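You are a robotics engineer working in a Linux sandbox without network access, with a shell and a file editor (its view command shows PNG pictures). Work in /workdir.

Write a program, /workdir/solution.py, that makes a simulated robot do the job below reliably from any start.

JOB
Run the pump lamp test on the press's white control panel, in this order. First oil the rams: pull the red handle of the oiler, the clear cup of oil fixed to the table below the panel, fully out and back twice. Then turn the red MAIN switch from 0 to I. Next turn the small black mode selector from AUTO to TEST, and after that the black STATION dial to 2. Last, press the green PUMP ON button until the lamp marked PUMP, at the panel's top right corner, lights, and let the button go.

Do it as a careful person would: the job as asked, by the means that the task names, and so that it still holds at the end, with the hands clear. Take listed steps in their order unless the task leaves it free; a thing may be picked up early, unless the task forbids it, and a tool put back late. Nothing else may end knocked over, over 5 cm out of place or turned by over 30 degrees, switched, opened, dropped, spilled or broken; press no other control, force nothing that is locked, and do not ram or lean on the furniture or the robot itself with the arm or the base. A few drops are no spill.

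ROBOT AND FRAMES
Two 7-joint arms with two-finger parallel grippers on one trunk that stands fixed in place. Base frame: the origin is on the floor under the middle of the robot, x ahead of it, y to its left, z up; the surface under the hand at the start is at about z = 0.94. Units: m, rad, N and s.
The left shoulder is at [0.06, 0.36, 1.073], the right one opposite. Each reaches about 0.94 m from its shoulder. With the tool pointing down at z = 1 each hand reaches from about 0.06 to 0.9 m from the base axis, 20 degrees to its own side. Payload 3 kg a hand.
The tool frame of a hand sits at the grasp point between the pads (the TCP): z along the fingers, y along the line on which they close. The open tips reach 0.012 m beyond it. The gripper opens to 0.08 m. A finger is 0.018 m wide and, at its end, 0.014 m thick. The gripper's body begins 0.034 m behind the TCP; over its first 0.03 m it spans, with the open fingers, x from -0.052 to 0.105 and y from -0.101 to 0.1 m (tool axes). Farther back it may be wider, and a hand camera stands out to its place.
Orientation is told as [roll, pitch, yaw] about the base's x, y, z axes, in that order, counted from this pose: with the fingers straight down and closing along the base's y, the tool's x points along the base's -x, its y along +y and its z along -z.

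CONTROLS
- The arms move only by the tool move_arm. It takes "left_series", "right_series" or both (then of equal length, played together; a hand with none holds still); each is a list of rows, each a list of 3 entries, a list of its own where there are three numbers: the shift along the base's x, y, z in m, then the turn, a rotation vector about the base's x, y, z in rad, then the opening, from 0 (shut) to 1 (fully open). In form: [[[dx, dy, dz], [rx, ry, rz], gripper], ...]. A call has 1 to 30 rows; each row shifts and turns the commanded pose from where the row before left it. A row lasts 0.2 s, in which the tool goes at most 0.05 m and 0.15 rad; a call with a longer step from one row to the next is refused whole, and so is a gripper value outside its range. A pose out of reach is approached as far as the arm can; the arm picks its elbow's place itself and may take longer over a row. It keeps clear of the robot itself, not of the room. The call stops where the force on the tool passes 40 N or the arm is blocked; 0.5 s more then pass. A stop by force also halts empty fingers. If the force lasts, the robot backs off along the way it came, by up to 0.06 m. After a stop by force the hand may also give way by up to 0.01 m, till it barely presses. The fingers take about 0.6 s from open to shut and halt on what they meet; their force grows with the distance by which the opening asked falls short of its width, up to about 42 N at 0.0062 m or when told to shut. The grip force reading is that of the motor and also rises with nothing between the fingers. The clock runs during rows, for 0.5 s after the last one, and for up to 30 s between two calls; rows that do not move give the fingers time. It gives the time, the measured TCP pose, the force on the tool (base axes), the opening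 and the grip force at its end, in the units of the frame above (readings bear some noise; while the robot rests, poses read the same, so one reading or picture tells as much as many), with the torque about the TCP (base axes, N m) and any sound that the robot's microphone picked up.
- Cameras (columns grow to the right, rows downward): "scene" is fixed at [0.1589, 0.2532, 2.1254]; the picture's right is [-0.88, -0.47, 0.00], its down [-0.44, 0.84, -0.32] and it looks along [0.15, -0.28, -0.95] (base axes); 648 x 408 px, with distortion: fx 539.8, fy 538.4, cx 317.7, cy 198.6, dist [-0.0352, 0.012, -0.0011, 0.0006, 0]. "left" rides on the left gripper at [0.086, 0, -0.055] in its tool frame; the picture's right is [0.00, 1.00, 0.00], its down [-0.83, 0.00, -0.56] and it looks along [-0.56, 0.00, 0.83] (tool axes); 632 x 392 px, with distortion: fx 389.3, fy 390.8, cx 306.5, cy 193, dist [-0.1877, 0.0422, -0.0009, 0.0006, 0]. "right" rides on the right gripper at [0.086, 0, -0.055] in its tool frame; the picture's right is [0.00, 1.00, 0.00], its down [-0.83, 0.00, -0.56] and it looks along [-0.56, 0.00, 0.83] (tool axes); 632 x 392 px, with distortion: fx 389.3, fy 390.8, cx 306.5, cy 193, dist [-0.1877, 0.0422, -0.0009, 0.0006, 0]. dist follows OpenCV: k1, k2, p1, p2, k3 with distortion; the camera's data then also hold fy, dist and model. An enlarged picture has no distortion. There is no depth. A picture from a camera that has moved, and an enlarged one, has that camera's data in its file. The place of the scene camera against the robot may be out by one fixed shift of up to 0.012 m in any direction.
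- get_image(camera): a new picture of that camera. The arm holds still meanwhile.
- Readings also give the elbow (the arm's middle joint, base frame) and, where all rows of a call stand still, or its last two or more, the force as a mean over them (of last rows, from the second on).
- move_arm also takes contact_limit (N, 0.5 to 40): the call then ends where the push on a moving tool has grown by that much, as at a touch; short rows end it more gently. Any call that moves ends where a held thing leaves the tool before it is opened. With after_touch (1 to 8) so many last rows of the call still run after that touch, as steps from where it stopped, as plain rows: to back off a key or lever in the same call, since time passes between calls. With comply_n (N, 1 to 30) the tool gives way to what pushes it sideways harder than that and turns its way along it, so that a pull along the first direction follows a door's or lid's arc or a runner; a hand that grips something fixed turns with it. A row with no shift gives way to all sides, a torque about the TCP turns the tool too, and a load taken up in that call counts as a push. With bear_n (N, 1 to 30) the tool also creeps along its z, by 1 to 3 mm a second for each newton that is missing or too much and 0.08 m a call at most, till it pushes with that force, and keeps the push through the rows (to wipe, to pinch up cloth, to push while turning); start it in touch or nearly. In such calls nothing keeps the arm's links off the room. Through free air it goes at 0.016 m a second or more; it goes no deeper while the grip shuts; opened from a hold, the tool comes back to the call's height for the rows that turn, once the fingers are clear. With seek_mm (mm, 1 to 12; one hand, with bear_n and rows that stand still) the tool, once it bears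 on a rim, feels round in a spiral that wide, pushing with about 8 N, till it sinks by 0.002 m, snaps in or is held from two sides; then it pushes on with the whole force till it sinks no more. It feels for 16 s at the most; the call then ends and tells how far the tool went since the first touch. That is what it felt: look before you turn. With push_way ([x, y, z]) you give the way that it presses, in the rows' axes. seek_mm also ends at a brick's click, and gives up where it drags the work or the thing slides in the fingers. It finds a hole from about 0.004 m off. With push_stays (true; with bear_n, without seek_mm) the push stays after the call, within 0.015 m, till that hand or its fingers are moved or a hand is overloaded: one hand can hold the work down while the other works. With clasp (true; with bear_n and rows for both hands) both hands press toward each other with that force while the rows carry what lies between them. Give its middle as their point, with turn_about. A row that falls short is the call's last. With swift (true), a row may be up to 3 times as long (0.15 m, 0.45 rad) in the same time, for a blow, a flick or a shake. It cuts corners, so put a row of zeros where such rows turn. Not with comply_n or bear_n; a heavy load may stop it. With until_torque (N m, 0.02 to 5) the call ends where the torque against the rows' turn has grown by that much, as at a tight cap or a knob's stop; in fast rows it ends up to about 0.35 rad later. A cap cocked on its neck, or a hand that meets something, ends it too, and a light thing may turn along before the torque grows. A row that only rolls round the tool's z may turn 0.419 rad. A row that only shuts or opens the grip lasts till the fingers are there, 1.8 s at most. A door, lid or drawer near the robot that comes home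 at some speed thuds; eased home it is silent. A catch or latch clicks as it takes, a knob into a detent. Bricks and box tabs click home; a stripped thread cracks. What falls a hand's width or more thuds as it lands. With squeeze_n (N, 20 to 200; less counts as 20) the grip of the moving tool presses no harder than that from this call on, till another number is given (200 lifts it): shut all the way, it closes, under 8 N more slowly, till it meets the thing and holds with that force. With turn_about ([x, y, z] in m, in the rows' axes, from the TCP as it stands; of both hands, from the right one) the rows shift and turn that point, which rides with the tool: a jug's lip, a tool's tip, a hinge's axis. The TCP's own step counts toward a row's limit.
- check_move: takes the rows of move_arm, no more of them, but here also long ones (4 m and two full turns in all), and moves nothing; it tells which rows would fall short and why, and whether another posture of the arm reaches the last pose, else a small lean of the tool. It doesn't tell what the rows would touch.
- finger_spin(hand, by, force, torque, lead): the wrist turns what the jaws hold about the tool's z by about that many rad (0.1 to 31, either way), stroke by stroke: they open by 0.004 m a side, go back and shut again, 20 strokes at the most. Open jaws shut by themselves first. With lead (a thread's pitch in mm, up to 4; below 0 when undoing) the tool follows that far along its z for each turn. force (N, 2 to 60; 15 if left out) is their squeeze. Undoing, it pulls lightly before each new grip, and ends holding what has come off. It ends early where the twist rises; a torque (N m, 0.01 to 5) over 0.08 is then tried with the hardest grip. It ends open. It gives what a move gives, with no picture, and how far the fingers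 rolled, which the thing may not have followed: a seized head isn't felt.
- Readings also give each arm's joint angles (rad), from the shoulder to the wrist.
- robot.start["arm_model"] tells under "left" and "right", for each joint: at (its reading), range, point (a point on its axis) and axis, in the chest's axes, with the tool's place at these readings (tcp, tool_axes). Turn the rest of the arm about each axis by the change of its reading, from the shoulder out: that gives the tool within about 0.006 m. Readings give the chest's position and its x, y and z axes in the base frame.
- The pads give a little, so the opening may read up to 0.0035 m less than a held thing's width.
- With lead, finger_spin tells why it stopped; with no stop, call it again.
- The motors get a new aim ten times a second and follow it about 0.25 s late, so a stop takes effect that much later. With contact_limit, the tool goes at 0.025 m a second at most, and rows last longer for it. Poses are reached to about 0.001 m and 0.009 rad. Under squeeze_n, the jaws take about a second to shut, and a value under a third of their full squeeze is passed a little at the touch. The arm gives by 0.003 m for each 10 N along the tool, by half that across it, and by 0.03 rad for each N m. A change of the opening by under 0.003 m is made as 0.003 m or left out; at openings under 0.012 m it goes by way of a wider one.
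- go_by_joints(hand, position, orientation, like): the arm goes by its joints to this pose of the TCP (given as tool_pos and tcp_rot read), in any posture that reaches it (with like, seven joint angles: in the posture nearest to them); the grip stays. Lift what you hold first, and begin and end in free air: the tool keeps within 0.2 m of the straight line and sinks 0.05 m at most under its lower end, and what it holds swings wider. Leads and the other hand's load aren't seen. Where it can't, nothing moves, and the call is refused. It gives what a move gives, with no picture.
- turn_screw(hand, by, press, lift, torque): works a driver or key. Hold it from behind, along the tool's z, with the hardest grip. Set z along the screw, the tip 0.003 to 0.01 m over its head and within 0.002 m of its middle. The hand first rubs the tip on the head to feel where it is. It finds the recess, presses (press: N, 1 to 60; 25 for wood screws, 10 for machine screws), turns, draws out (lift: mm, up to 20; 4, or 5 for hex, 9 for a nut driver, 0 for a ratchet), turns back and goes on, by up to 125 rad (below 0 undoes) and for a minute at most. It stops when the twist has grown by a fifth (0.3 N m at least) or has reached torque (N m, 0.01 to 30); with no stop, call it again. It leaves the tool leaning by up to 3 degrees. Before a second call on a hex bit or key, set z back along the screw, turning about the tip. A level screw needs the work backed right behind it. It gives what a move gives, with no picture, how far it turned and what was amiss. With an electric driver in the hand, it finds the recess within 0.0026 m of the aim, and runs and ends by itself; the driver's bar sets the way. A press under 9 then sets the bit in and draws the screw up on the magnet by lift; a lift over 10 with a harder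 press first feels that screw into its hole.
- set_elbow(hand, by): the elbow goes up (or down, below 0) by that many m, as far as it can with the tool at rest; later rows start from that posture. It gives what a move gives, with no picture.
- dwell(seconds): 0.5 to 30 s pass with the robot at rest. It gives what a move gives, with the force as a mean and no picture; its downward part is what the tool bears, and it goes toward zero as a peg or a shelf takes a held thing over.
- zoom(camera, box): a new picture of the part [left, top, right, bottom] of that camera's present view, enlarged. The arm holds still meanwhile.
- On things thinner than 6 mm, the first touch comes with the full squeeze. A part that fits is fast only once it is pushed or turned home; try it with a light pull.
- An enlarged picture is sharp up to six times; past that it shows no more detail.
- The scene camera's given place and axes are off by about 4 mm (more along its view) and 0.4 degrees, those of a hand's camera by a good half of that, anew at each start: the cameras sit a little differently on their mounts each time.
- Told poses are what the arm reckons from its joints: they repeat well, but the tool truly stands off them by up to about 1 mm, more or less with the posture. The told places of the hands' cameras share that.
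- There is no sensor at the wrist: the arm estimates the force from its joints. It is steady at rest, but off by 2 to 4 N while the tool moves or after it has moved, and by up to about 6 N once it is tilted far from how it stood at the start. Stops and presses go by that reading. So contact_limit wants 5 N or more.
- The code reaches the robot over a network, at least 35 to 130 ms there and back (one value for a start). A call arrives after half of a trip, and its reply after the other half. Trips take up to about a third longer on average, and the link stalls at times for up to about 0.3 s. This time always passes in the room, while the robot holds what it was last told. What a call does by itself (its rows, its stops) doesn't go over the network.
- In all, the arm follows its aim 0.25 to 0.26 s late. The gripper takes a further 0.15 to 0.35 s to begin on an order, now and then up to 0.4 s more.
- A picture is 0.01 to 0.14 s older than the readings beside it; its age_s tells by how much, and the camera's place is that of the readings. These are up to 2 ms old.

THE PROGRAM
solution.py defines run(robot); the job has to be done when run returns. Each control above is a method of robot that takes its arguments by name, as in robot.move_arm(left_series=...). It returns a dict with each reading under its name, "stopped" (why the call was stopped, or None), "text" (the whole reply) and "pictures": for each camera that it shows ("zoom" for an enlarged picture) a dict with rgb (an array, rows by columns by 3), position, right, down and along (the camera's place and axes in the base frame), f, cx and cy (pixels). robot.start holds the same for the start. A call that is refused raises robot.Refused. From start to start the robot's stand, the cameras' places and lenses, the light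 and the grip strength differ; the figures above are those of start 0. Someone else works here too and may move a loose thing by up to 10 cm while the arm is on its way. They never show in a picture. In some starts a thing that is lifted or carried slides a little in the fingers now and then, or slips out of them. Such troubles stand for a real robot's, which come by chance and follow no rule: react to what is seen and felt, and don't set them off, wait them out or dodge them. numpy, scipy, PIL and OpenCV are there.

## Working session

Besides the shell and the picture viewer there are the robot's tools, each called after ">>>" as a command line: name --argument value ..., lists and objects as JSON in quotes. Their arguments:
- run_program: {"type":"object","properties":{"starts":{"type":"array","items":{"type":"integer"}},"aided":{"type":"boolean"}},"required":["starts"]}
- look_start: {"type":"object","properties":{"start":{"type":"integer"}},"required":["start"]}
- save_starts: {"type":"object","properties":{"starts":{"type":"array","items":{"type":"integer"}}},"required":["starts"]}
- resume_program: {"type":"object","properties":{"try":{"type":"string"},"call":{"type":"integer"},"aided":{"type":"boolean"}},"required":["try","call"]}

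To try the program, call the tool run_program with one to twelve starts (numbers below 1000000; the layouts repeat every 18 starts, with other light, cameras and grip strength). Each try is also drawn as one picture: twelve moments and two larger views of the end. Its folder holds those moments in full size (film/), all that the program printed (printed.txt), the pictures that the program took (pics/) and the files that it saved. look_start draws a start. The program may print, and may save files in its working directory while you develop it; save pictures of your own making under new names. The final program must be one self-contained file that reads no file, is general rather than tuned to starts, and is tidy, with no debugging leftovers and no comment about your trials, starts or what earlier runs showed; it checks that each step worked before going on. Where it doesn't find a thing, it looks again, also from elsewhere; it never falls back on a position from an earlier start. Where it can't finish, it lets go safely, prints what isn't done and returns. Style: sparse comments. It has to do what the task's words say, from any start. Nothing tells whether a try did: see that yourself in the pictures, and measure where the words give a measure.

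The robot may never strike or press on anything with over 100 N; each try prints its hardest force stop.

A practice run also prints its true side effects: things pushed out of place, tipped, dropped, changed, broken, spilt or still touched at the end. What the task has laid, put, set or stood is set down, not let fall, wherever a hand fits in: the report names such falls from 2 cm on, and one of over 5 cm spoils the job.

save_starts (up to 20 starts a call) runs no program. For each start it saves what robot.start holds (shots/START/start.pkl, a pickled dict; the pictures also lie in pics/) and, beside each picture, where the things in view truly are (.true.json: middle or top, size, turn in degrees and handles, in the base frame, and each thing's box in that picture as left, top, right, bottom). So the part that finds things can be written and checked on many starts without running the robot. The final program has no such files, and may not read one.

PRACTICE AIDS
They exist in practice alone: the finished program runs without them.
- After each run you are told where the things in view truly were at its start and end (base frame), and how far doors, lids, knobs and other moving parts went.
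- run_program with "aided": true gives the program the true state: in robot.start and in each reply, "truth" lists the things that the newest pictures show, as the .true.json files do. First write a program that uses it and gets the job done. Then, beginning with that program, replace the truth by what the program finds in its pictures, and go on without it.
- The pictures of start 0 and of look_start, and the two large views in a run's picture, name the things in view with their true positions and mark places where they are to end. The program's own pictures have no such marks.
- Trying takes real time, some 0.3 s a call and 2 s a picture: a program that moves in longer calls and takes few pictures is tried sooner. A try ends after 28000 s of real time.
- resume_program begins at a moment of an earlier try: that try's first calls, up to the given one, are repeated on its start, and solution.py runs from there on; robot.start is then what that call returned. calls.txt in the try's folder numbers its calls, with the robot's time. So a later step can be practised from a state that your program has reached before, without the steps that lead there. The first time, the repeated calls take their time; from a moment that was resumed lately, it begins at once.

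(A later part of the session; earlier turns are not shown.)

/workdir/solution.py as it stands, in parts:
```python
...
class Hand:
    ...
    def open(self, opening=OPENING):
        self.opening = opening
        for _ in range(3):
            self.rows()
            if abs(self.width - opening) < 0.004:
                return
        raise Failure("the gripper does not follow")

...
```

>>> run_program --starts '[1001,2002,3003,4004,5005,6006,7007,8008,9009,10010]'

```text
start 1001: the program ran to its end; ended at 188 s after 136 calls; force stops 0; side effects: none; picture: runs/018_start1001/film.png
truly, at the start (base frame, m): oiler handle middle [0.325, 0.08, 0.985], slid to -0.0 (shut 0.0, open 0.035); main switch middle [0.537, -0.116, 1.216], turned to -90.0 degrees (shut -90.0, open 0.0); mode selector middle [0.535, 0.067, 1.265], turned to -40.0 degrees (shut -40.0, open 40.0); station selector middle [0.537, -0.024, 1.216], turned to 60.0 degrees (shut -60.0, open 60.0); pump on button middle [0.544, 0.067, 1.345], slid to -0.0 (shut 0.0, open 0.005); ram up button middle [0.544, -0.116, 1.345], slid to -0.0 (shut 0.0, open 0.005); ram down button middle [0.544, -0.207, 1.345], slid to -0.0 (shut 0.0, open 0.005); pump off button middle [0.544, -0.024, 1.345], slid to -0.0 (shut 0.0, open 0.005); cycle button middle [0.544, 0.067, 1.216], slid to -0.0 (shut 0.0, open 0.005); oiler lid middle [0.4, 0.08, 1.144], turned 0.0 degrees; emergency stop button middle [0.527, -0.207, 1.216], slid to 0.0 (shut 0.0, open 0.008); oil pad tin middle [0.6, -0.03, 0.948], turned 0.0 degrees
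truly, at the end (base frame, m): oiler handle middle [0.325, 0.08, 0.985], slid to -0.0 (shut 0.0, open 0.035); main switch middle [0.537, -0.116, 1.216], turned to -0.1 degrees (shut -90.0, open 0.0); mode selector middle [0.535, 0.067, 1.265], turned to 39.7 degrees (shut -40.0, open 40.0); station selector middle [0.537, -0.024, 1.216], turned to -20.4 degrees (shut -60.0, open 60.0); pump on button middle [0.544, 0.067, 1.345], slid to -0.0 (shut 0.0, open 0.005); ram up button middle [0.544, -0.116, 1.345], slid to -0.0 (shut 0.0, open 0.005); pump off button middle [0.544, -0.024, 1.345], slid to -0.0 (shut 0.0, open 0.005); ram down button middle [0.544, -0.207, 1.345], slid to -0.0 (shut 0.0, open 0.005); emergency stop button middle [0.527, -0.207, 1.216], slid to 0.0 (shut 0.0, open 0.008); cycle button middle [0.544, 0.067, 1.216], slid to -0.0 (shut 0.0, open 0.005); oiler lid middle [0.4, 0.08, 1.144], turned 0.0 degrees; oil pad tin middle [0.6, -0.03, 0.948], turned 0.0 degrees
truly, parts that move: oiler handle slides from 0 (shut) to 35 (open) mm: -0 at the start, -0 to 35 on the way, -0 at the end; main switch turns from -90 (shut) to 0 (open) degrees: -90 at the start, -90 to -0.1 on the way, -0.1 at the end; mode selector turns from -40 (shut) to 40 (open) degrees: -40 at the start, -40 to 39.7 on the way, 39.7 at the end; station selector turns from -60 (shut) to 60 (open) degrees: 60 at the start, -20.4 to 60 on the way, -20.4 at the end; pump on button slides from 0 (shut) to 5 (open) mm: -0 at the start, -0 to 4.1 on the way, -0 at the end; ram up button slides from 0 (shut) to 5 (open) mm: -0 at the start, -0 to -0 on the way, -0 at the end; ram down button slides from 0 (shut) to 5 (open) mm: -0 at the start, -0 to -0 on the way, -0 at the end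; pump off button slides from 0 (shut) to 5 (open) mm: -0 at the start, -0 to -0 on the way, -0 at the end
Done: the rams are oiled, the knobs are set and the PUMP lamp is lit.

start 2002: the program ran to its end; ended at 182 s after 135 calls; force stops 0; side effects: none; picture: runs/018_start2002/film.png
truly, at the start (base frame, m): oiler handle middle [0.325, 0.03, 0.985], slid to -0.0 (shut 0.0, open 0.035); main switch middle [0.537, -0.166, 1.216], turned to -90.0 degrees (shut -90.0, open 0.0); mode selector middle [0.535, 0.017, 1.265], turned to -40.0 degrees (shut -40.0, open 40.0); station selector middle [0.537, -0.074, 1.216], turned to 60.0 degrees (shut -60.0, open 60.0); pump on button middle [0.544, 0.017, 1.345], slid to -0.0 (shut 0.0, open 0.005); ram up button middle [0.544, -0.166, 1.345], slid to -0.0 (shut 0.0, open 0.005); ram down button middle [0.544, -0.257, 1.345], slid to -0.0 (shut 0.0, open 0.005); pump off button middle [0.544, -0.074, 1.345], slid to -0.0 (shut 0.0, open 0.005); emergency stop button middle [0.527, -0.257, 1.216], slid to 0.0 (shut 0.0, open 0.008); cycle button middle [0.544, 0.017, 1.216], slid to -0.0 (shut 0.0, open 0.005); oiler lid middle [0.4, 0.03, 1.144], turned 0.0 degrees
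truly, at the end (base frame, m): oiler handle middle [0.325, 0.03, 0.985], slid to -0.0 (shut 0.0, open 0.035); main switch middle [0.537, -0.166, 1.216], turned to -0.5 degrees (shut -90.0, open 0.0); mode selector middle [0.535, 0.017, 1.265], turned to 40.0 degrees (shut -40.0, open 40.0); station selector middle [0.537, -0.074, 1.216], turned to -20.3 degrees (shut -60.0, open 60.0); pump on button middle [0.544, 0.017, 1.345], slid to -0.0 (shut 0.0, open 0.005); ram up button middle [0.544, -0.166, 1.345], slid to -0.0 (shut 0.0, open 0.005); pump off button middle [0.544, -0.074, 1.345], slid to -0.0 (shut 0.0, open 0.005); ram down button middle [0.544, -0.257, 1.345], slid to -0.0 (shut 0.0, open 0.005); emergency stop button middle [0.527, -0.257, 1.216], slid to 0.0 (shut 0.0, open 0.008); oiler lid middle [0.4, 0.03, 1.144], turned 0.0 degrees
truly, parts that move: oiler handle slides from 0 (shut) to 35 (open) mm: -0 at the start, -0 to 35 on the way, -0 at the end; main switch turns from -90 (shut) to 0 (open) degrees: -90 at the start, -90 to -0.5 on the way, -0.5 at the end; mode selector turns from -40 (shut) to 40 (open) degrees: -40 at the start, -40 to 40 on the way, 40 at the end; station selector turns from -60 (shut) to 60 (open) degrees: 60 at the start, -20.3 to 60 on the way, -20.3 at the end; pump on button slides from 0 (shut) to 5 (open) mm: -0 at the start, -0 to 3.9 on the way, -0 at the end; ram up button slides from 0 (shut) to 5 (open) mm: -0 at the start, -0 to -0 on the way, -0 at the end; ram down button slides from 0 (shut) to 5 (open) mm: -0 at the start, -0 to -0 on the way, -0 at the end; pump off button slides from 0 (shut) to 5 (open) mm: -0 at the start, -0 to -0 on the way, -0 at the end
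Done: the rams are oiled, the knobs are set and the PUMP lamp is lit.

start 3003: the program ran to its end; ended at 194 s after 135 calls; force stops 0; side effects: none; picture: runs/018_start3003/film.png
truly, at the start (base frame, m): oiler handle middle [0.325, 0.03, 0.985], slid to -0.0 (shut 0.0, open 0.035); main switch middle [0.537, -0.166, 1.216], turned to -90.0 degrees (shut -90.0, open 0.0); mode selector middle [0.535, 0.017, 1.265], turned to -40.0 degrees (shut -40.0, open 40.0); station selector middle [0.537, -0.074, 1.216], turned to 60.0 degrees (shut -60.0, open 60.0); pump on button middle [0.544, 0.017, 1.345], slid to -0.0 (shut 0.0, open 0.005); ram up button middle [0.544, -0.166, 1.345], slid to -0.0 (shut 0.0, open 0.005); ram down button middle [0.544, -0.257, 1.345], slid to -0.0 (shut 0.0, open 0.005); pump off button middle [0.544, -0.074, 1.345], slid to -0.0 (shut 0.0, open 0.005); emergency stop button middle [0.527, -0.257, 1.216], slid to 0.0 (shut 0.0, open 0.008); cycle button middle [0.544, 0.017, 1.216], slid to -0.0 (shut 0.0, open 0.005); oiler lid middle [0.4, 0.03, 1.144], turned 0.0 degrees
truly, at the end (base frame, m): oiler handle middle [0.325, 0.03, 0.985], slid to -0.0 (shut 0.0, open 0.035); main switch middle [0.537, -0.166, 1.216], turned to -0.2 degrees (shut -90.0, open 0.0); mode selector middle [0.535, 0.017, 1.265], turned to 40.0 degrees (shut -40.0, open 40.0); station selector middle [0.537, -0.074, 1.216], turned to -20.4 degrees (shut -60.0, open 60.0); pump on button middle [0.544, 0.017, 1.345], slid to -0.0 (shut 0.0, open 0.005); ram up button middle [0.544, -0.166, 1.345], slid to -0.0 (shut 0.0, open 0.005); pump off button middle [0.544, -0.074, 1.345], slid to -0.0 (shut 0.0, open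 0.005); ram down button middle [0.544, -0.257, 1.345], slid to -0.0 (shut 0.0, open 0.005); emergency stop button middle [0.527, -0.257, 1.216], slid to 0.0 (shut 0.0, open 0.008); oiler lid middle [0.4, 0.03, 1.144], turned 0.0 degrees
truly, parts that move: oiler handle slides from 0 (shut) to 35 (open) mm: -0 at the start, -0 to 35 on the way, -0 at the end; main switch turns from -90 (shut) to 0 (open) degrees: -90 at the start, -90 to -0.2 on the way, -0.2 at the end; mode selector turns from -40 (shut) to 40 (open) degrees: -40 at the start, -40 to 40 on the way, 40 at the end; station selector turns from -60 (shut) to 60 (open) degrees: 60 at the start, -20.4 to 60 on the way, -20.4 at the end; pump on button slides from 0 (shut) to 5 (open) mm: -0 at the start, -0 to 4 on the way, -0 at the end; ram up button slides from 0 (shut) to 5 (open) mm: -0 at the start, -0 to -0 on the way, -0 at the end; ram down button slides from 0 (shut) to 5 (open) mm: -0 at the start, -0 to -0 on the way, -0 at the end; pump off button slides from 0 (shut) to 5 (open) mm: -0 at the start, -0 to -0 on the way, -0 at the end
Done: the rams are oiled, the knobs are set and the PUMP lamp is lit.

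start 4004: the program ran to its end; ended at 188 s after 135 calls; force stops 0; side effects: none; picture: runs/018_start4004/film.png
truly, at the start (base frame, m): oiler handle middle [0.325, 0.08, 0.985], slid to -0.0 (shut 0.0, open 0.035); main switch middle [0.537, -0.116, 1.216], turned to -90.0 degrees (shut -90.0, open 0.0); mode selector middle [0.535, 0.067, 1.265], turned to -40.0 degrees (shut -40.0, open 40.0); station selector middle [0.537, -0.024, 1.216], turned to 60.0 degrees (shut -60.0, open 60.0); pump on button middle [0.544, 0.067, 1.345], slid to -0.0 (shut 0.0, open 0.005); ram up button middle [0.544, -0.116, 1.345], slid to -0.0 (shut 0.0, open 0.005); ram down button middle [0.544, -0.207, 1.345], slid to -0.0 (shut 0.0, open 0.005); pump off button middle [0.544, -0.024, 1.345], slid to -0.0 (shut 0.0, open 0.005); cycle button middle [0.544, 0.067, 1.216], slid to -0.0 (shut 0.0, open 0.005); oiler lid middle [0.4, 0.08, 1.144], turned 0.0 degrees; emergency stop button middle [0.527, -0.207, 1.216], slid to 0.0 (shut 0.0, open 0.008); oil pad tin middle [0.6, -0.03, 0.948], turned 0.0 degrees
truly, at the end (base frame, m): oiler handle middle [0.325, 0.08, 0.985], slid to -0.0 (shut 0.0, open 0.035); main switch middle [0.537, -0.116, 1.216], turned to -0.2 degrees (shut -90.0, open 0.0); mode selector middle [0.535, 0.067, 1.265], turned to 40.0 degrees (shut -40.0, open 40.0); station selector middle [0.537, -0.024, 1.216], turned to -20.2 degrees (shut -60.0, open 60.0); pump on button middle [0.544, 0.067, 1.345], slid to -0.0 (shut 0.0, open 0.005); ram up button middle [0.544, -0.116, 1.345], slid to -0.0 (shut 0.0, open 0.005); pump off button middle [0.544, -0.024, 1.345], slid to -0.0 (shut 0.0, open 0.005); ram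 down button middle [0.544, -0.207, 1.345], slid to -0.0 (shut 0.0, open 0.005); emergency stop button middle [0.527, -0.207, 1.216], slid to 0.0 (shut 0.0, open 0.008); oiler lid middle [0.4, 0.08, 1.144], turned 0.0 degrees; oil pad tin middle [0.6, -0.03, 0.948], turned 0.0 degrees
truly, parts that move: oiler handle slides from 0 (shut) to 35 (open) mm: -0 at the start, -0 to 35 on the way, -0 at the end; main switch turns from -90 (shut) to 0 (open) degrees: -90 at the start, -90 to -0.2 on the way, -0.2 at the end; mode selector turns from -40 (shut) to 40 (open) degrees: -40 at the start, -40 to 40 on the way, 40 at the end; station selector turns from -60 (shut) to 60 (open) degrees: 60 at the start, -20.2 to 60 on the way, -20.2 at the end; pump on button slides from 0 (shut) to 5 (open) mm: -0 at the start, -0 to 4.2 on the way, -0 at the end; ram up button slides from 0 (shut) to 5 (open) mm: -0 at the start, -0 to -0 on the way, -0 at the end; ram down button slides from 0 (shut) to 5 (open) mm: -0 at the start, -0 to -0 on the way, -0 at the end; pump off button slides from 0 (shut) to 5 (open) mm: -0 at the start, -0 to -0 on the way, -0 at the end
Done: the rams are oiled, the knobs are set and the PUMP lamp is lit.

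start 5005: the program ran to its end; ended at 187 s after 134 calls; force stops 0; side effects: none; picture: runs/018_start5005/film.png
truly, at the start (base frame, m): oiler handle middle [0.325, 0.03, 0.985], slid to -0.0 (shut 0.0, open 0.035); main switch middle [0.537, -0.166, 1.216], turned to -90.0 degrees (shut -90.0, open 0.0); mode selector middle [0.535, 0.017, 1.265], turned to -40.0 degrees (shut -40.0, open 40.0); station selector middle [0.537, -0.074, 1.216], turned to 60.0 degrees (shut -60.0, open 60.0); pump on button middle [0.544, 0.017, 1.345], slid to -0.0 (shut 0.0, open 0.005); ram up button middle [0.544, -0.166, 1.345], slid to -0.0 (shut 0.0, open 0.005); pump off button middle [0.544, -0.074, 1.345], slid to -0.0 (shut 0.0, open 0.005); ram down button middle [0.544, -0.257, 1.345], slid to -0.0 (shut 0.0, open 0.005); emergency stop button middle [0.527, -0.257, 1.216], slid to 0.0 (shut 0.0, open 0.008); oiler lid middle [0.4, 0.03, 1.144], turned 0.0 degrees; cycle button middle [0.544, 0.017, 1.216], slid to -0.0 (shut 0.0, open 0.005)
truly, at the end (base frame, m): oiler handle middle [0.325, 0.03, 0.985], slid to -0.0 (shut 0.0, open 0.035); main switch middle [0.537, -0.166, 1.216], turned to -0.3 degrees (shut -90.0, open 0.0); mode selector middle [0.535, 0.017, 1.265], turned to 40.0 degrees (shut -40.0, open 40.0); station selector middle [0.537, -0.074, 1.216], turned to -20.6 degrees (shut -60.0, open 60.0); pump on button middle [0.544, 0.017, 1.345], slid to -0.0 (shut 0.0, open 0.005); ram up button middle [0.544, -0.166, 1.345], slid to -0.0 (shut 0.0, open 0.005); pump off button middle [0.544, -0.074, 1.345], slid to -0.0 (shut 0.0, open 0.005); ram down button middle [0.544, -0.257, 1.345], slid to -0.0 (shut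 0.0, open 0.005); emergency stop button middle [0.527, -0.257, 1.216], slid to 0.0 (shut 0.0, open 0.008); oiler lid middle [0.4, 0.03, 1.144], turned 0.0 degrees
truly, parts that move: oiler handle slides from 0 (shut) to 35 (open) mm: -0 at the start, -0 to 35 on the way, -0 at the end; main switch turns from -90 (shut) to 0 (open) degrees: -90 at the start, -90 to -0.3 on the way, -0.3 at the end; mode selector turns from -40 (shut) to 40 (open) degrees: -40 at the start, -40 to 40 on the way, 40 at the end; station selector turns from -60 (shut) to 60 (open) degrees: 60 at the start, -20.6 to 60 on the way, -20.6 at the end; pump on button slides from 0 (shut) to 5 (open) mm: -0 at the start, -0 to 4 on the way, -0 at the end; ram up button slides from 0 (shut) to 5 (open) mm: -0 at the start, -0 to -0 on the way, -0 at the end; pump off button slides from 0 (shut) to 5 (open) mm: -0 at the start, -0 to -0 on the way, -0 at the end; ram down button slides from 0 (shut) to 5 (open) mm: -0 at the start, -0 to -0 on the way, -0 at the end
Done: the rams are oiled, the knobs are set and the PUMP lamp is lit.

start 6006: the program ran to its end; ended at 189 s after 136 calls; force stops 0; side effects: none; picture: runs/018_start6006/film.png
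truly, at the start (base frame, m): oiler handle middle [0.325, 0.08, 0.985], slid to -0.0 (shut 0.0, open 0.035); main switch middle [0.537, -0.116, 1.216], turned to -90.0 degrees (shut -90.0, open 0.0); mode selector middle [0.535, 0.067, 1.265], turned to -40.0 degrees (shut -40.0, open 40.0); station selector middle [0.537, -0.024, 1.216], turned to 60.0 degrees (shut -60.0, open 60.0); pump on button middle [0.544, 0.067, 1.345], slid to -0.0 (shut 0.0, open 0.005); ram up button middle [0.544, -0.116, 1.345], slid to -0.0 (shut 0.0, open 0.005); ram down button middle [0.544, -0.207, 1.345], slid to -0.0 (shut 0.0, open 0.005); pump off button middle [0.544, -0.024, 1.345], slid to -0.0 (shut 0.0, open 0.005); cycle button middle [0.544, 0.067, 1.216], slid to -0.0 (shut 0.0, open 0.005); oiler lid middle [0.4, 0.08, 1.144], turned 0.0 degrees; emergency stop button middle [0.527, -0.207, 1.216], slid to 0.0 (shut 0.0, open 0.008); oil pad tin middle [0.6, -0.03, 0.948], turned 0.0 degrees
truly, at the end (base frame, m): oiler handle middle [0.325, 0.08, 0.985], slid to -0.0 (shut 0.0, open 0.035); main switch middle [0.537, -0.116, 1.216], turned to 0.0 degrees (shut -90.0, open 0.0); mode selector middle [0.535, 0.067, 1.265], turned to 39.7 degrees (shut -40.0, open 40.0); station selector middle [0.537, -0.024, 1.216], turned to -20.7 degrees (shut -60.0, open 60.0); pump on button middle [0.544, 0.067, 1.345], slid to -0.0 (shut 0.0, open 0.005); ram up button middle [0.544, -0.116, 1.345], slid to -0.0 (shut 0.0, open 0.005); pump off button middle [0.544, -0.024, 1.345], slid to -0.0 (shut 0.0, open 0.005); ram down button middle [0.544, -0.207, 1.345], slid to -0.0 (shut 0.0, open 0.005); emergency stop button middle [0.527, -0.207, 1.216], slid to 0.0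 (shut 0.0, open 0.008); cycle button middle [0.544, 0.067, 1.216], slid to -0.0 (shut 0.0, open 0.005); oiler lid middle [0.4, 0.08, 1.144], turned 0.0 degrees; oil pad tin middle [0.6, -0.03, 0.948], turned 0.0 degrees
truly, parts that move: oiler handle slides from 0 (shut) to 35 (open) mm: -0 at the start, -0 to 35 on the way, -0 at the end; main switch turns from -90 (shut) to 0 (open) degrees: -90 at the start, -90 to -0 on the way, 0 at the end; mode selector turns from -40 (shut) to 40 (open) degrees: -40 at the start, -40 to 39.7 on the way, 39.7 at the end; station selector turns from -60 (shut) to 60 (open) degrees: 60 at the start, -20.7 to 60 on the way, -20.7 at the end; pump on button slides from 0 (shut) to 5 (open) mm: -0 at the start, -0 to 4.2 on the way, -0 at the end; ram up button slides from 0 (shut) to 5 (open) mm: -0 at the start, -0 to -0 on the way, -0 at the end; ram down button slides from 0 (shut) to 5 (open) mm: -0 at the start, -0 to -0 on the way, -0 at the end; pump off button slides from 0 (shut) to 5 (open) mm: -0 at the start, -0 to -0 on the way, -0 at the end
Done: the rams are oiled, the knobs are set and the PUMP lamp is lit.

start 7007: the program ran to its end; ended at 183 s after 136 calls; force stops 0; side effects: none; picture: runs/018_start7007/film.png
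truly, at the start (base frame, m): oiler handle middle [0.325, 0.08, 0.985], slid to -0.0 (shut 0.0, open 0.035); main switch middle [0.537, -0.116, 1.216], turned to -90.0 degrees (shut -90.0, open 0.0); mode selector middle [0.535, 0.067, 1.265], turned to -40.0 degrees (shut -40.0, open 40.0); station selector middle [0.537, -0.024, 1.216], turned to 60.0 degrees (shut -60.0, open 60.0); pump on button middle [0.544, 0.067, 1.345], slid to -0.0 (shut 0.0, open 0.005); ram up button middle [0.544, -0.116, 1.345], slid to -0.0 (shut 0.0, open 0.005); ram down button middle [0.544, -0.207, 1.345], slid to -0.0 (shut 0.0, open 0.005); pump off button middle [0.544, -0.024, 1.345], slid to -0.0 (shut 0.0, open 0.005); cycle button middle [0.544, 0.067, 1.216], slid to -0.0 (shut 0.0, open 0.005); oiler lid middle [0.4, 0.08, 1.144], turned 0.0 degrees; emergency stop button middle [0.527, -0.207, 1.216], slid to 0.0 (shut 0.0, open 0.008); station four ram middle [0.415, 0.538, 0.875], slid to -0.0 (shut 0.0, open 0.138); oil pad tin middle [0.6, -0.03, 0.948], turned 0.0 degrees
truly, at the end (base frame, m): oiler handle middle [0.325, 0.08, 0.985], slid to -0.0 (shut 0.0, open 0.035); main switch middle [0.537, -0.116, 1.216], turned to -0.2 degrees (shut -90.0, open 0.0); mode selector middle [0.535, 0.067, 1.265], turned to 40.0 degrees (shut -40.0, open 40.0); station selector middle [0.537, -0.024, 1.216], turned to -20.6 degrees (shut -60.0, open 60.0); pump on button middle [0.544, 0.067, 1.345], slid to -0.0 (shut 0.0, open 0.005); ram up button middle [0.544, -0.116, 1.345], slid to -0.0 (shut 0.0, open 0.005); pump off button middle [0.544, -0.024, 1.345], slid to -0.0 (shut 0.0, open 0.005); ram down button middle [0.544, -0.207, 1.345], slid to -0.0 (shut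 0.0, open 0.005); emergency stop button middle [0.527, -0.207, 1.216], slid to 0.0 (shut 0.0, open 0.008); oiler lid middle [0.4, 0.08, 1.144], turned 0.0 degrees; station four ram middle [0.415, 0.538, 0.875], slid to -0.0 (shut 0.0, open 0.138); oil pad tin middle [0.6, -0.03, 0.948], turned 0.0 degrees
truly, parts that move: oiler handle slides from 0 (shut) to 35 (open) mm: -0 at the start, -0 to 35 on the way, -0 at the end; main switch turns from -90 (shut) to 0 (open) degrees: -90 at the start, -90 to -0.2 on the way, -0.2 at the end; mode selector turns from -40 (shut) to 40 (open) degrees: -40 at the start, -40 to 40 on the way, 40 at the end; station selector turns from -60 (shut) to 60 (open) degrees: 60 at the start, -20.6 to 60 on the way, -20.6 at the end; pump on button slides from 0 (shut) to 5 (open) mm: -0 at the start, -0 to 4.2 on the way, -0 at the end; ram up button slides from 0 (shut) to 5 (open) mm: -0 at the start, -0 to -0 on the way, -0 at the end; ram down button slides from 0 (shut) to 5 (open) mm: -0 at the start, -0 to -0 on the way, -0 at the end; pump off button slides from 0 (shut) to 5 (open) mm: -0 at the start, -0 to -0 on the way, -0 at the end
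Done: the rams are oiled, the knobs are set and the PUMP lamp is lit.

start 8008: the program ran to its end; ended at 196 s after 137 calls; force stops 0; side effects: none; picture: runs/018_start8008/film.png
truly, at the start (base frame, m): oiler handle middle [0.325, 0.08, 0.985], slid to -0.0 (shut 0.0, open 0.035); main switch middle [0.537, -0.116, 1.216], turned to -90.0 degrees (shut -90.0, open 0.0); mode selector middle [0.535, 0.067, 1.265], turned to -40.0 degrees (shut -40.0, open 40.0); station selector middle [0.537, -0.024, 1.216], turned to 60.0 degrees (shut -60.0, open 60.0); pump on button middle [0.544, 0.067, 1.345], slid to -0.0 (shut 0.0, open 0.005); ram up button middle [0.544, -0.116, 1.345], slid to -0.0 (shut 0.0, open 0.005); ram down button middle [0.544, -0.207, 1.345], slid to -0.0 (shut 0.0, open 0.005); pump off button middle [0.544, -0.024, 1.345], slid to -0.0 (shut 0.0, open 0.005); cycle button middle [0.544, 0.067, 1.216], slid to -0.0 (shut 0.0, open 0.005); oiler lid middle [0.4, 0.08, 1.144], turned 0.0 degrees; emergency stop button middle [0.527, -0.207, 1.216], slid to 0.0 (shut 0.0, open 0.008); oil pad tin middle [0.6, -0.03, 0.948], turned 0.0 degrees
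truly, at the end (base frame, m): oiler handle middle [0.325, 0.08, 0.985], slid to -0.0 (shut 0.0, open 0.035); main switch middle [0.537, -0.116, 1.216], turned to 0.0 degrees (shut -90.0, open 0.0); mode selector middle [0.535, 0.067, 1.265], turned to 40.0 degrees (shut -40.0, open 40.0); station selector middle [0.537, -0.024, 1.216], turned to -20.5 degrees (shut -60.0, open 60.0); pump on button middle [0.544, 0.067, 1.345], slid to -0.0 (shut 0.0, open 0.005); ram up button middle [0.544, -0.116, 1.345], slid to -0.0 (shut 0.0, open 0.005); pump off button middle [0.544, -0.024, 1.345], slid to -0.0 (shut 0.0, open 0.005); ram down button middle [0.544, -0.207, 1.345], slid to -0.0 (shut 0.0, open 0.005); emergency stop button middle [0.527, -0.207, 1.216], slid to 0.0 (shut 0.0, open 0.008); cycle button middle [0.544, 0.067, 1.216], slid to -0.0 (shut 0.0, open 0.005); oiler lid middle [0.4, 0.08, 1.144], turned 0.0 degrees; oil pad tin middle [0.6, -0.03, 0.948], turned 0.0 degrees
truly, parts that move: oiler handle slides from 0 (shut) to 35 (open) mm: -0 at the start, -0 to 35 on the way, -0 at the end; main switch turns from -90 (shut) to 0 (open) degrees: -90 at the start, -90 to 0 on the way, 0 at the end; mode selector turns from -40 (shut) to 40 (open) degrees: -40 at the start, -40 to 40 on the way, 40 at the end; station selector turns from -60 (shut) to 60 (open) degrees: 60 at the start, -20.6 to 60 on the way, -20.5 at the end; pump on button slides from 0 (shut) to 5 (open) mm: -0 at the start, -0 to 3.9 on the way, -0 at the end; ram up button slides from 0 (shut) to 5 (open) mm: -0 at the start, -0 to -0 on the way, -0 at the end; ram down button slides from 0 (shut) to 5 (open) mm: -0 at the start, -0 to -0 on the way, -0 at the end; pump off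 button slides from 0 (shut) to 5 (open) mm: -0 at the start, -0 to -0 on the way, -0 at the end
Done: the rams are oiled, the knobs are set and the PUMP lamp is lit.

start 9009: the program ran to its end; ended at 195 s after 135 calls; force stops 0; side effects: none; picture: runs/018_start9009/film.png
truly, at the start (base frame, m): oiler handle middle [0.325, 0.08, 0.985], slid to -0.0 (shut 0.0, open 0.035); main switch middle [0.537, -0.116, 1.216], turned to -90.0 degrees (shut -90.0, open 0.0); mode selector middle [0.535, 0.067, 1.265], turned to -40.0 degrees (shut -40.0, open 40.0); station selector middle [0.537, -0.024, 1.216], turned to 60.0 degrees (shut -60.0, open 60.0); pump on button middle [0.544, 0.067, 1.345], slid to -0.0 (shut 0.0, open 0.005); ram up button middle [0.544, -0.116, 1.345], slid to -0.0 (shut 0.0, open 0.005); ram down button middle [0.544, -0.207, 1.345], slid to -0.0 (shut 0.0, open 0.005); pump off button middle [0.544, -0.024, 1.345], slid to -0.0 (shut 0.0, open 0.005); cycle button middle [0.544, 0.067, 1.216], slid to -0.0 (shut 0.0, open 0.005); oiler lid middle [0.4, 0.08, 1.144], turned 0.0 degrees; emergency stop button middle [0.527, -0.207, 1.216], slid to 0.0 (shut 0.0, open 0.008); oil pad tin middle [0.6, -0.03, 0.948], turned 0.0 degrees
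truly, at the end (base frame, m): oiler handle middle [0.325, 0.08, 0.985], slid to -0.0 (shut 0.0, open 0.035); main switch middle [0.537, -0.116, 1.216], turned to -0.1 degrees (shut -90.0, open 0.0); mode selector middle [0.535, 0.067, 1.265], turned to 39.3 degrees (shut -40.0, open 40.0); station selector middle [0.537, -0.024, 1.216], turned to -20.6 degrees (shut -60.0, open 60.0); pump on button middle [0.544, 0.067, 1.345], slid to -0.0 (shut 0.0, open 0.005); ram up button middle [0.544, -0.116, 1.345], slid to -0.0 (shut 0.0, open 0.005); pump off button middle [0.544, -0.024, 1.345], slid to -0.0 (shut 0.0, open 0.005); ram down button middle [0.544, -0.207, 1.345], slid to -0.0 (shut 0.0, open 0.005); emergency stop button middle [0.527, -0.207, 1.216], slid to 0.0 (shut 0.0, open 0.008); oiler lid middle [0.4, 0.08, 1.144], turned 0.0 degrees; oil pad tin middle [0.6, -0.03, 0.948], turned 0.0 degrees
truly, parts that move: oiler handle slides from 0 (shut) to 35 (open) mm: -0 at the start, -0 to 35 on the way, -0 at the end; main switch turns from -90 (shut) to 0 (open) degrees: -90 at the start, -90 to -0.1 on the way, -0.1 at the end; mode selector turns from -40 (shut) to 40 (open) degrees: -40 at the start, -40 to 39.3 on the way, 39.3 at the end; station selector turns from -60 (shut) to 60 (open) degrees: 60 at the start, -20.6 to 60 on the way, -20.6 at the end; pump on button slides from 0 (shut) to 5 (open) mm: -0 at the start, -0 to 4 on the way, -0 at the end; ram up button slides from 0 (shut) to 5 (open) mm: -0 at the start, -0 to -0 on the way, -0 at the end; ram down button slides from 0 (shut) to 5 (open) mm: -0 at the start, -0 to -0 on the way, -0 at the end; pump off button slides from 0 (shut) to 5 (open) mm: -0 at the start, -0 to -0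 on the way, -0 at the end
Done: the rams are oiled, the knobs are set and the PUMP lamp is lit.

start 10010: the program ran to its end; ended at 195 s after 136 calls; force stops 0; side effects: none; picture: runs/018_start10010/film.png
truly, at the start (base frame, m): oiler handle middle [0.325, 0.08, 0.985], slid to -0.0 (shut 0.0, open 0.035); main switch middle [0.537, -0.116, 1.216], turned to -90.0 degrees (shut -90.0, open 0.0); mode selector middle [0.535, 0.067, 1.265], turned to -40.0 degrees (shut -40.0, open 40.0); station selector middle [0.537, -0.024, 1.216], turned to 60.0 degrees (shut -60.0, open 60.0); pump on button middle [0.544, 0.067, 1.345], slid to -0.0 (shut 0.0, open 0.005); ram up button middle [0.544, -0.116, 1.345], slid to -0.0 (shut 0.0, open 0.005); pump off button middle [0.544, -0.024, 1.345], slid to -0.0 (shut 0.0, open 0.005); ram down button middle [0.544, -0.207, 1.345], slid to -0.0 (shut 0.0, open 0.005); cycle button middle [0.544, 0.067, 1.216], slid to -0.0 (shut 0.0, open 0.005); oiler lid middle [0.4, 0.08, 1.144], turned 0.0 degrees; emergency stop button middle [0.527, -0.207, 1.216], slid to 0.0 (shut 0.0, open 0.008); oil pad tin middle [0.6, -0.03, 0.948], turned 0.0 degrees
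truly, at the end (base frame, m): oiler handle middle [0.325, 0.08, 0.985], slid to -0.0 (shut 0.0, open 0.035); main switch middle [0.537, -0.116, 1.216], turned to -0.3 degrees (shut -90.0, open 0.0); mode selector middle [0.535, 0.067, 1.265], turned to 40.0 degrees (shut -40.0, open 40.0); station selector middle [0.537, -0.024, 1.216], turned to -20.1 degrees (shut -60.0, open 60.0); pump on button middle [0.544, 0.067, 1.345], slid to -0.0 (shut 0.0, open 0.005); ram up button middle [0.544, -0.116, 1.345], slid to -0.0 (shut 0.0, open 0.005); pump off button middle [0.544, -0.024, 1.345], slid to -0.0 (shut 0.0, open 0.005); ram down button middle [0.544, -0.207, 1.345], slid to -0.0 (shut 0.0, open 0.005); emergency stop button middle [0.527, -0.207, 1.216], slid to 0.0 (shut 0.0, open 0.008); oiler lid middle [0.4, 0.08, 1.144], turned 0.0 degrees; oil pad tin middle [0.6, -0.03, 0.948], turned 0.0 degrees
truly, parts that move: oiler handle slides from 0 (shut) to 35 (open) mm: -0 at the start, -0 to 35 on the way, -0 at the end; main switch turns from -90 (shut) to 0 (open) degrees: -90 at the start, -90 to -0.3 on the way, -0.3 at the end; mode selector turns from -40 (shut) to 40 (open) degrees: -40 at the start, -40 to 40 on the way, 40 at the end; station selector turns from -60 (shut) to 60 (open) degrees: 60 at the start, -20.1 to 60 on the way, -20.1 at the end; pump on button slides from 0 (shut) to 5 (open) mm: -0 at the start, -0 to 3.8 on the way, -0 at the end; ram up button slides from 0 (shut) to 5 (open) mm: -0 at the start, -0 to -0 on the way, -0 at the end; pump off button slides from 0 (shut) to 5 (open) mm: -0 at the start, -0 to -0 on the way, -0 at the end; ram down button slides from 0 (shut) to 5 (open) mm: -0 at the start, -0 to -0 on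 the way, -0 at the end
Done: the rams are oiled, the knobs are set and the PUMP lamp is lit.
```

```bash
cd /workdir; python3 - <<'EOF'
import glob,cv2,numpy as np
T=[]
for d in sorted(glob.glob('runs/018_*')):
    f=sorted(glob.glob(d+'/pics/*_right.png'))[1:]
    im=cv2.resize(cv2.imread(f[-1]),(253,157),interpolation=cv2.INTER_AREA); cv2.putText(im,d.split('start')[1],(3,16),0,0.55,(0,0,255),2); T.append(im)
    n=[int(x.split('/')[-1][:3]) for x in f]; print(d[5:],len(f),n[9]-n[8],open(d+'/calls.txt').read().count('dwell'))
cv2.imwrite('tmp/o1.png',np.vstack([np.hstack(T[:5]),np.hstack(T[5:])]))
EOF
md5sum solution.py runs/018_start10010/solution.py; tail -5 solution.py
```

```text
018_start1001 17 55 1
018_start10010 17 55 1
018_start2002 17 53 1
018_start3003 17 54 1
018_start4004 17 53 1
018_start5005 17 53 1
018_start6006 17 55 1
018_start7007 17 54 1
018_start8008 17 57 1
018_start9009 17 54 1
2278334afc17e85a5bfc78cd904ea423  solution.py
2278334afc17e85a5bfc78cd904ea423  runs/018_start10010/solution.py
            hand.opening = max(hand.opening, OPENING)
            hand.rows()
            hand.back_off(0.06)
            return
    print("Done: the rams are oiled, the knobs are set and the PUMP lamp is lit.")
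```

View /workdir/tmp/o1.png

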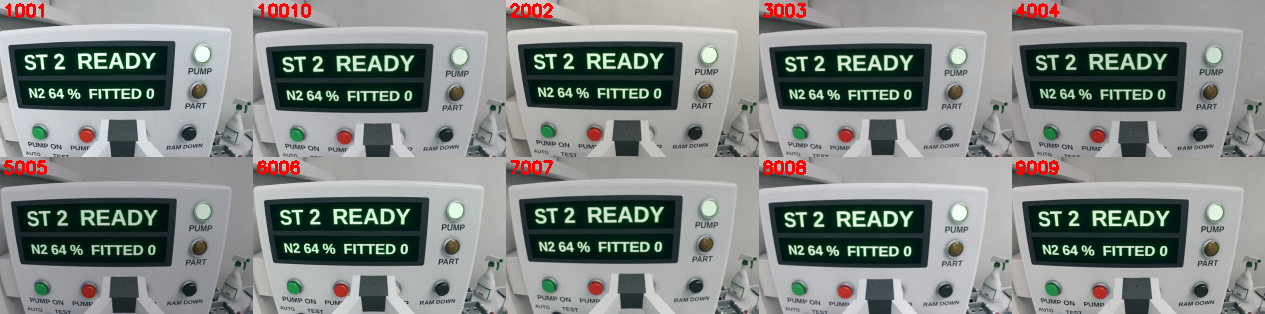

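```bash
cd /workdir && md5sum solution.py tmp/final_v2.py && python3 -c "import ast;ast.parse(open('solution.py').read());print('parses')" && wc -l solution.py && grep -nE "open\(|imread|imwrite|np\.load|pickle|truth" solution.py || echo "no file access or truth use"
```

```text
2278334afc17e85a5bfc78cd904ea423  solution.py
2278334afc17e85a5bfc78cd904ea423  tmp/final_v2.py
parses
806 solution.py
588:    def open(self, opening=OPENING):
634:        hand.open()
717:            hand.open()
744:        hand.open()
775:        hand.open(0.0)
```

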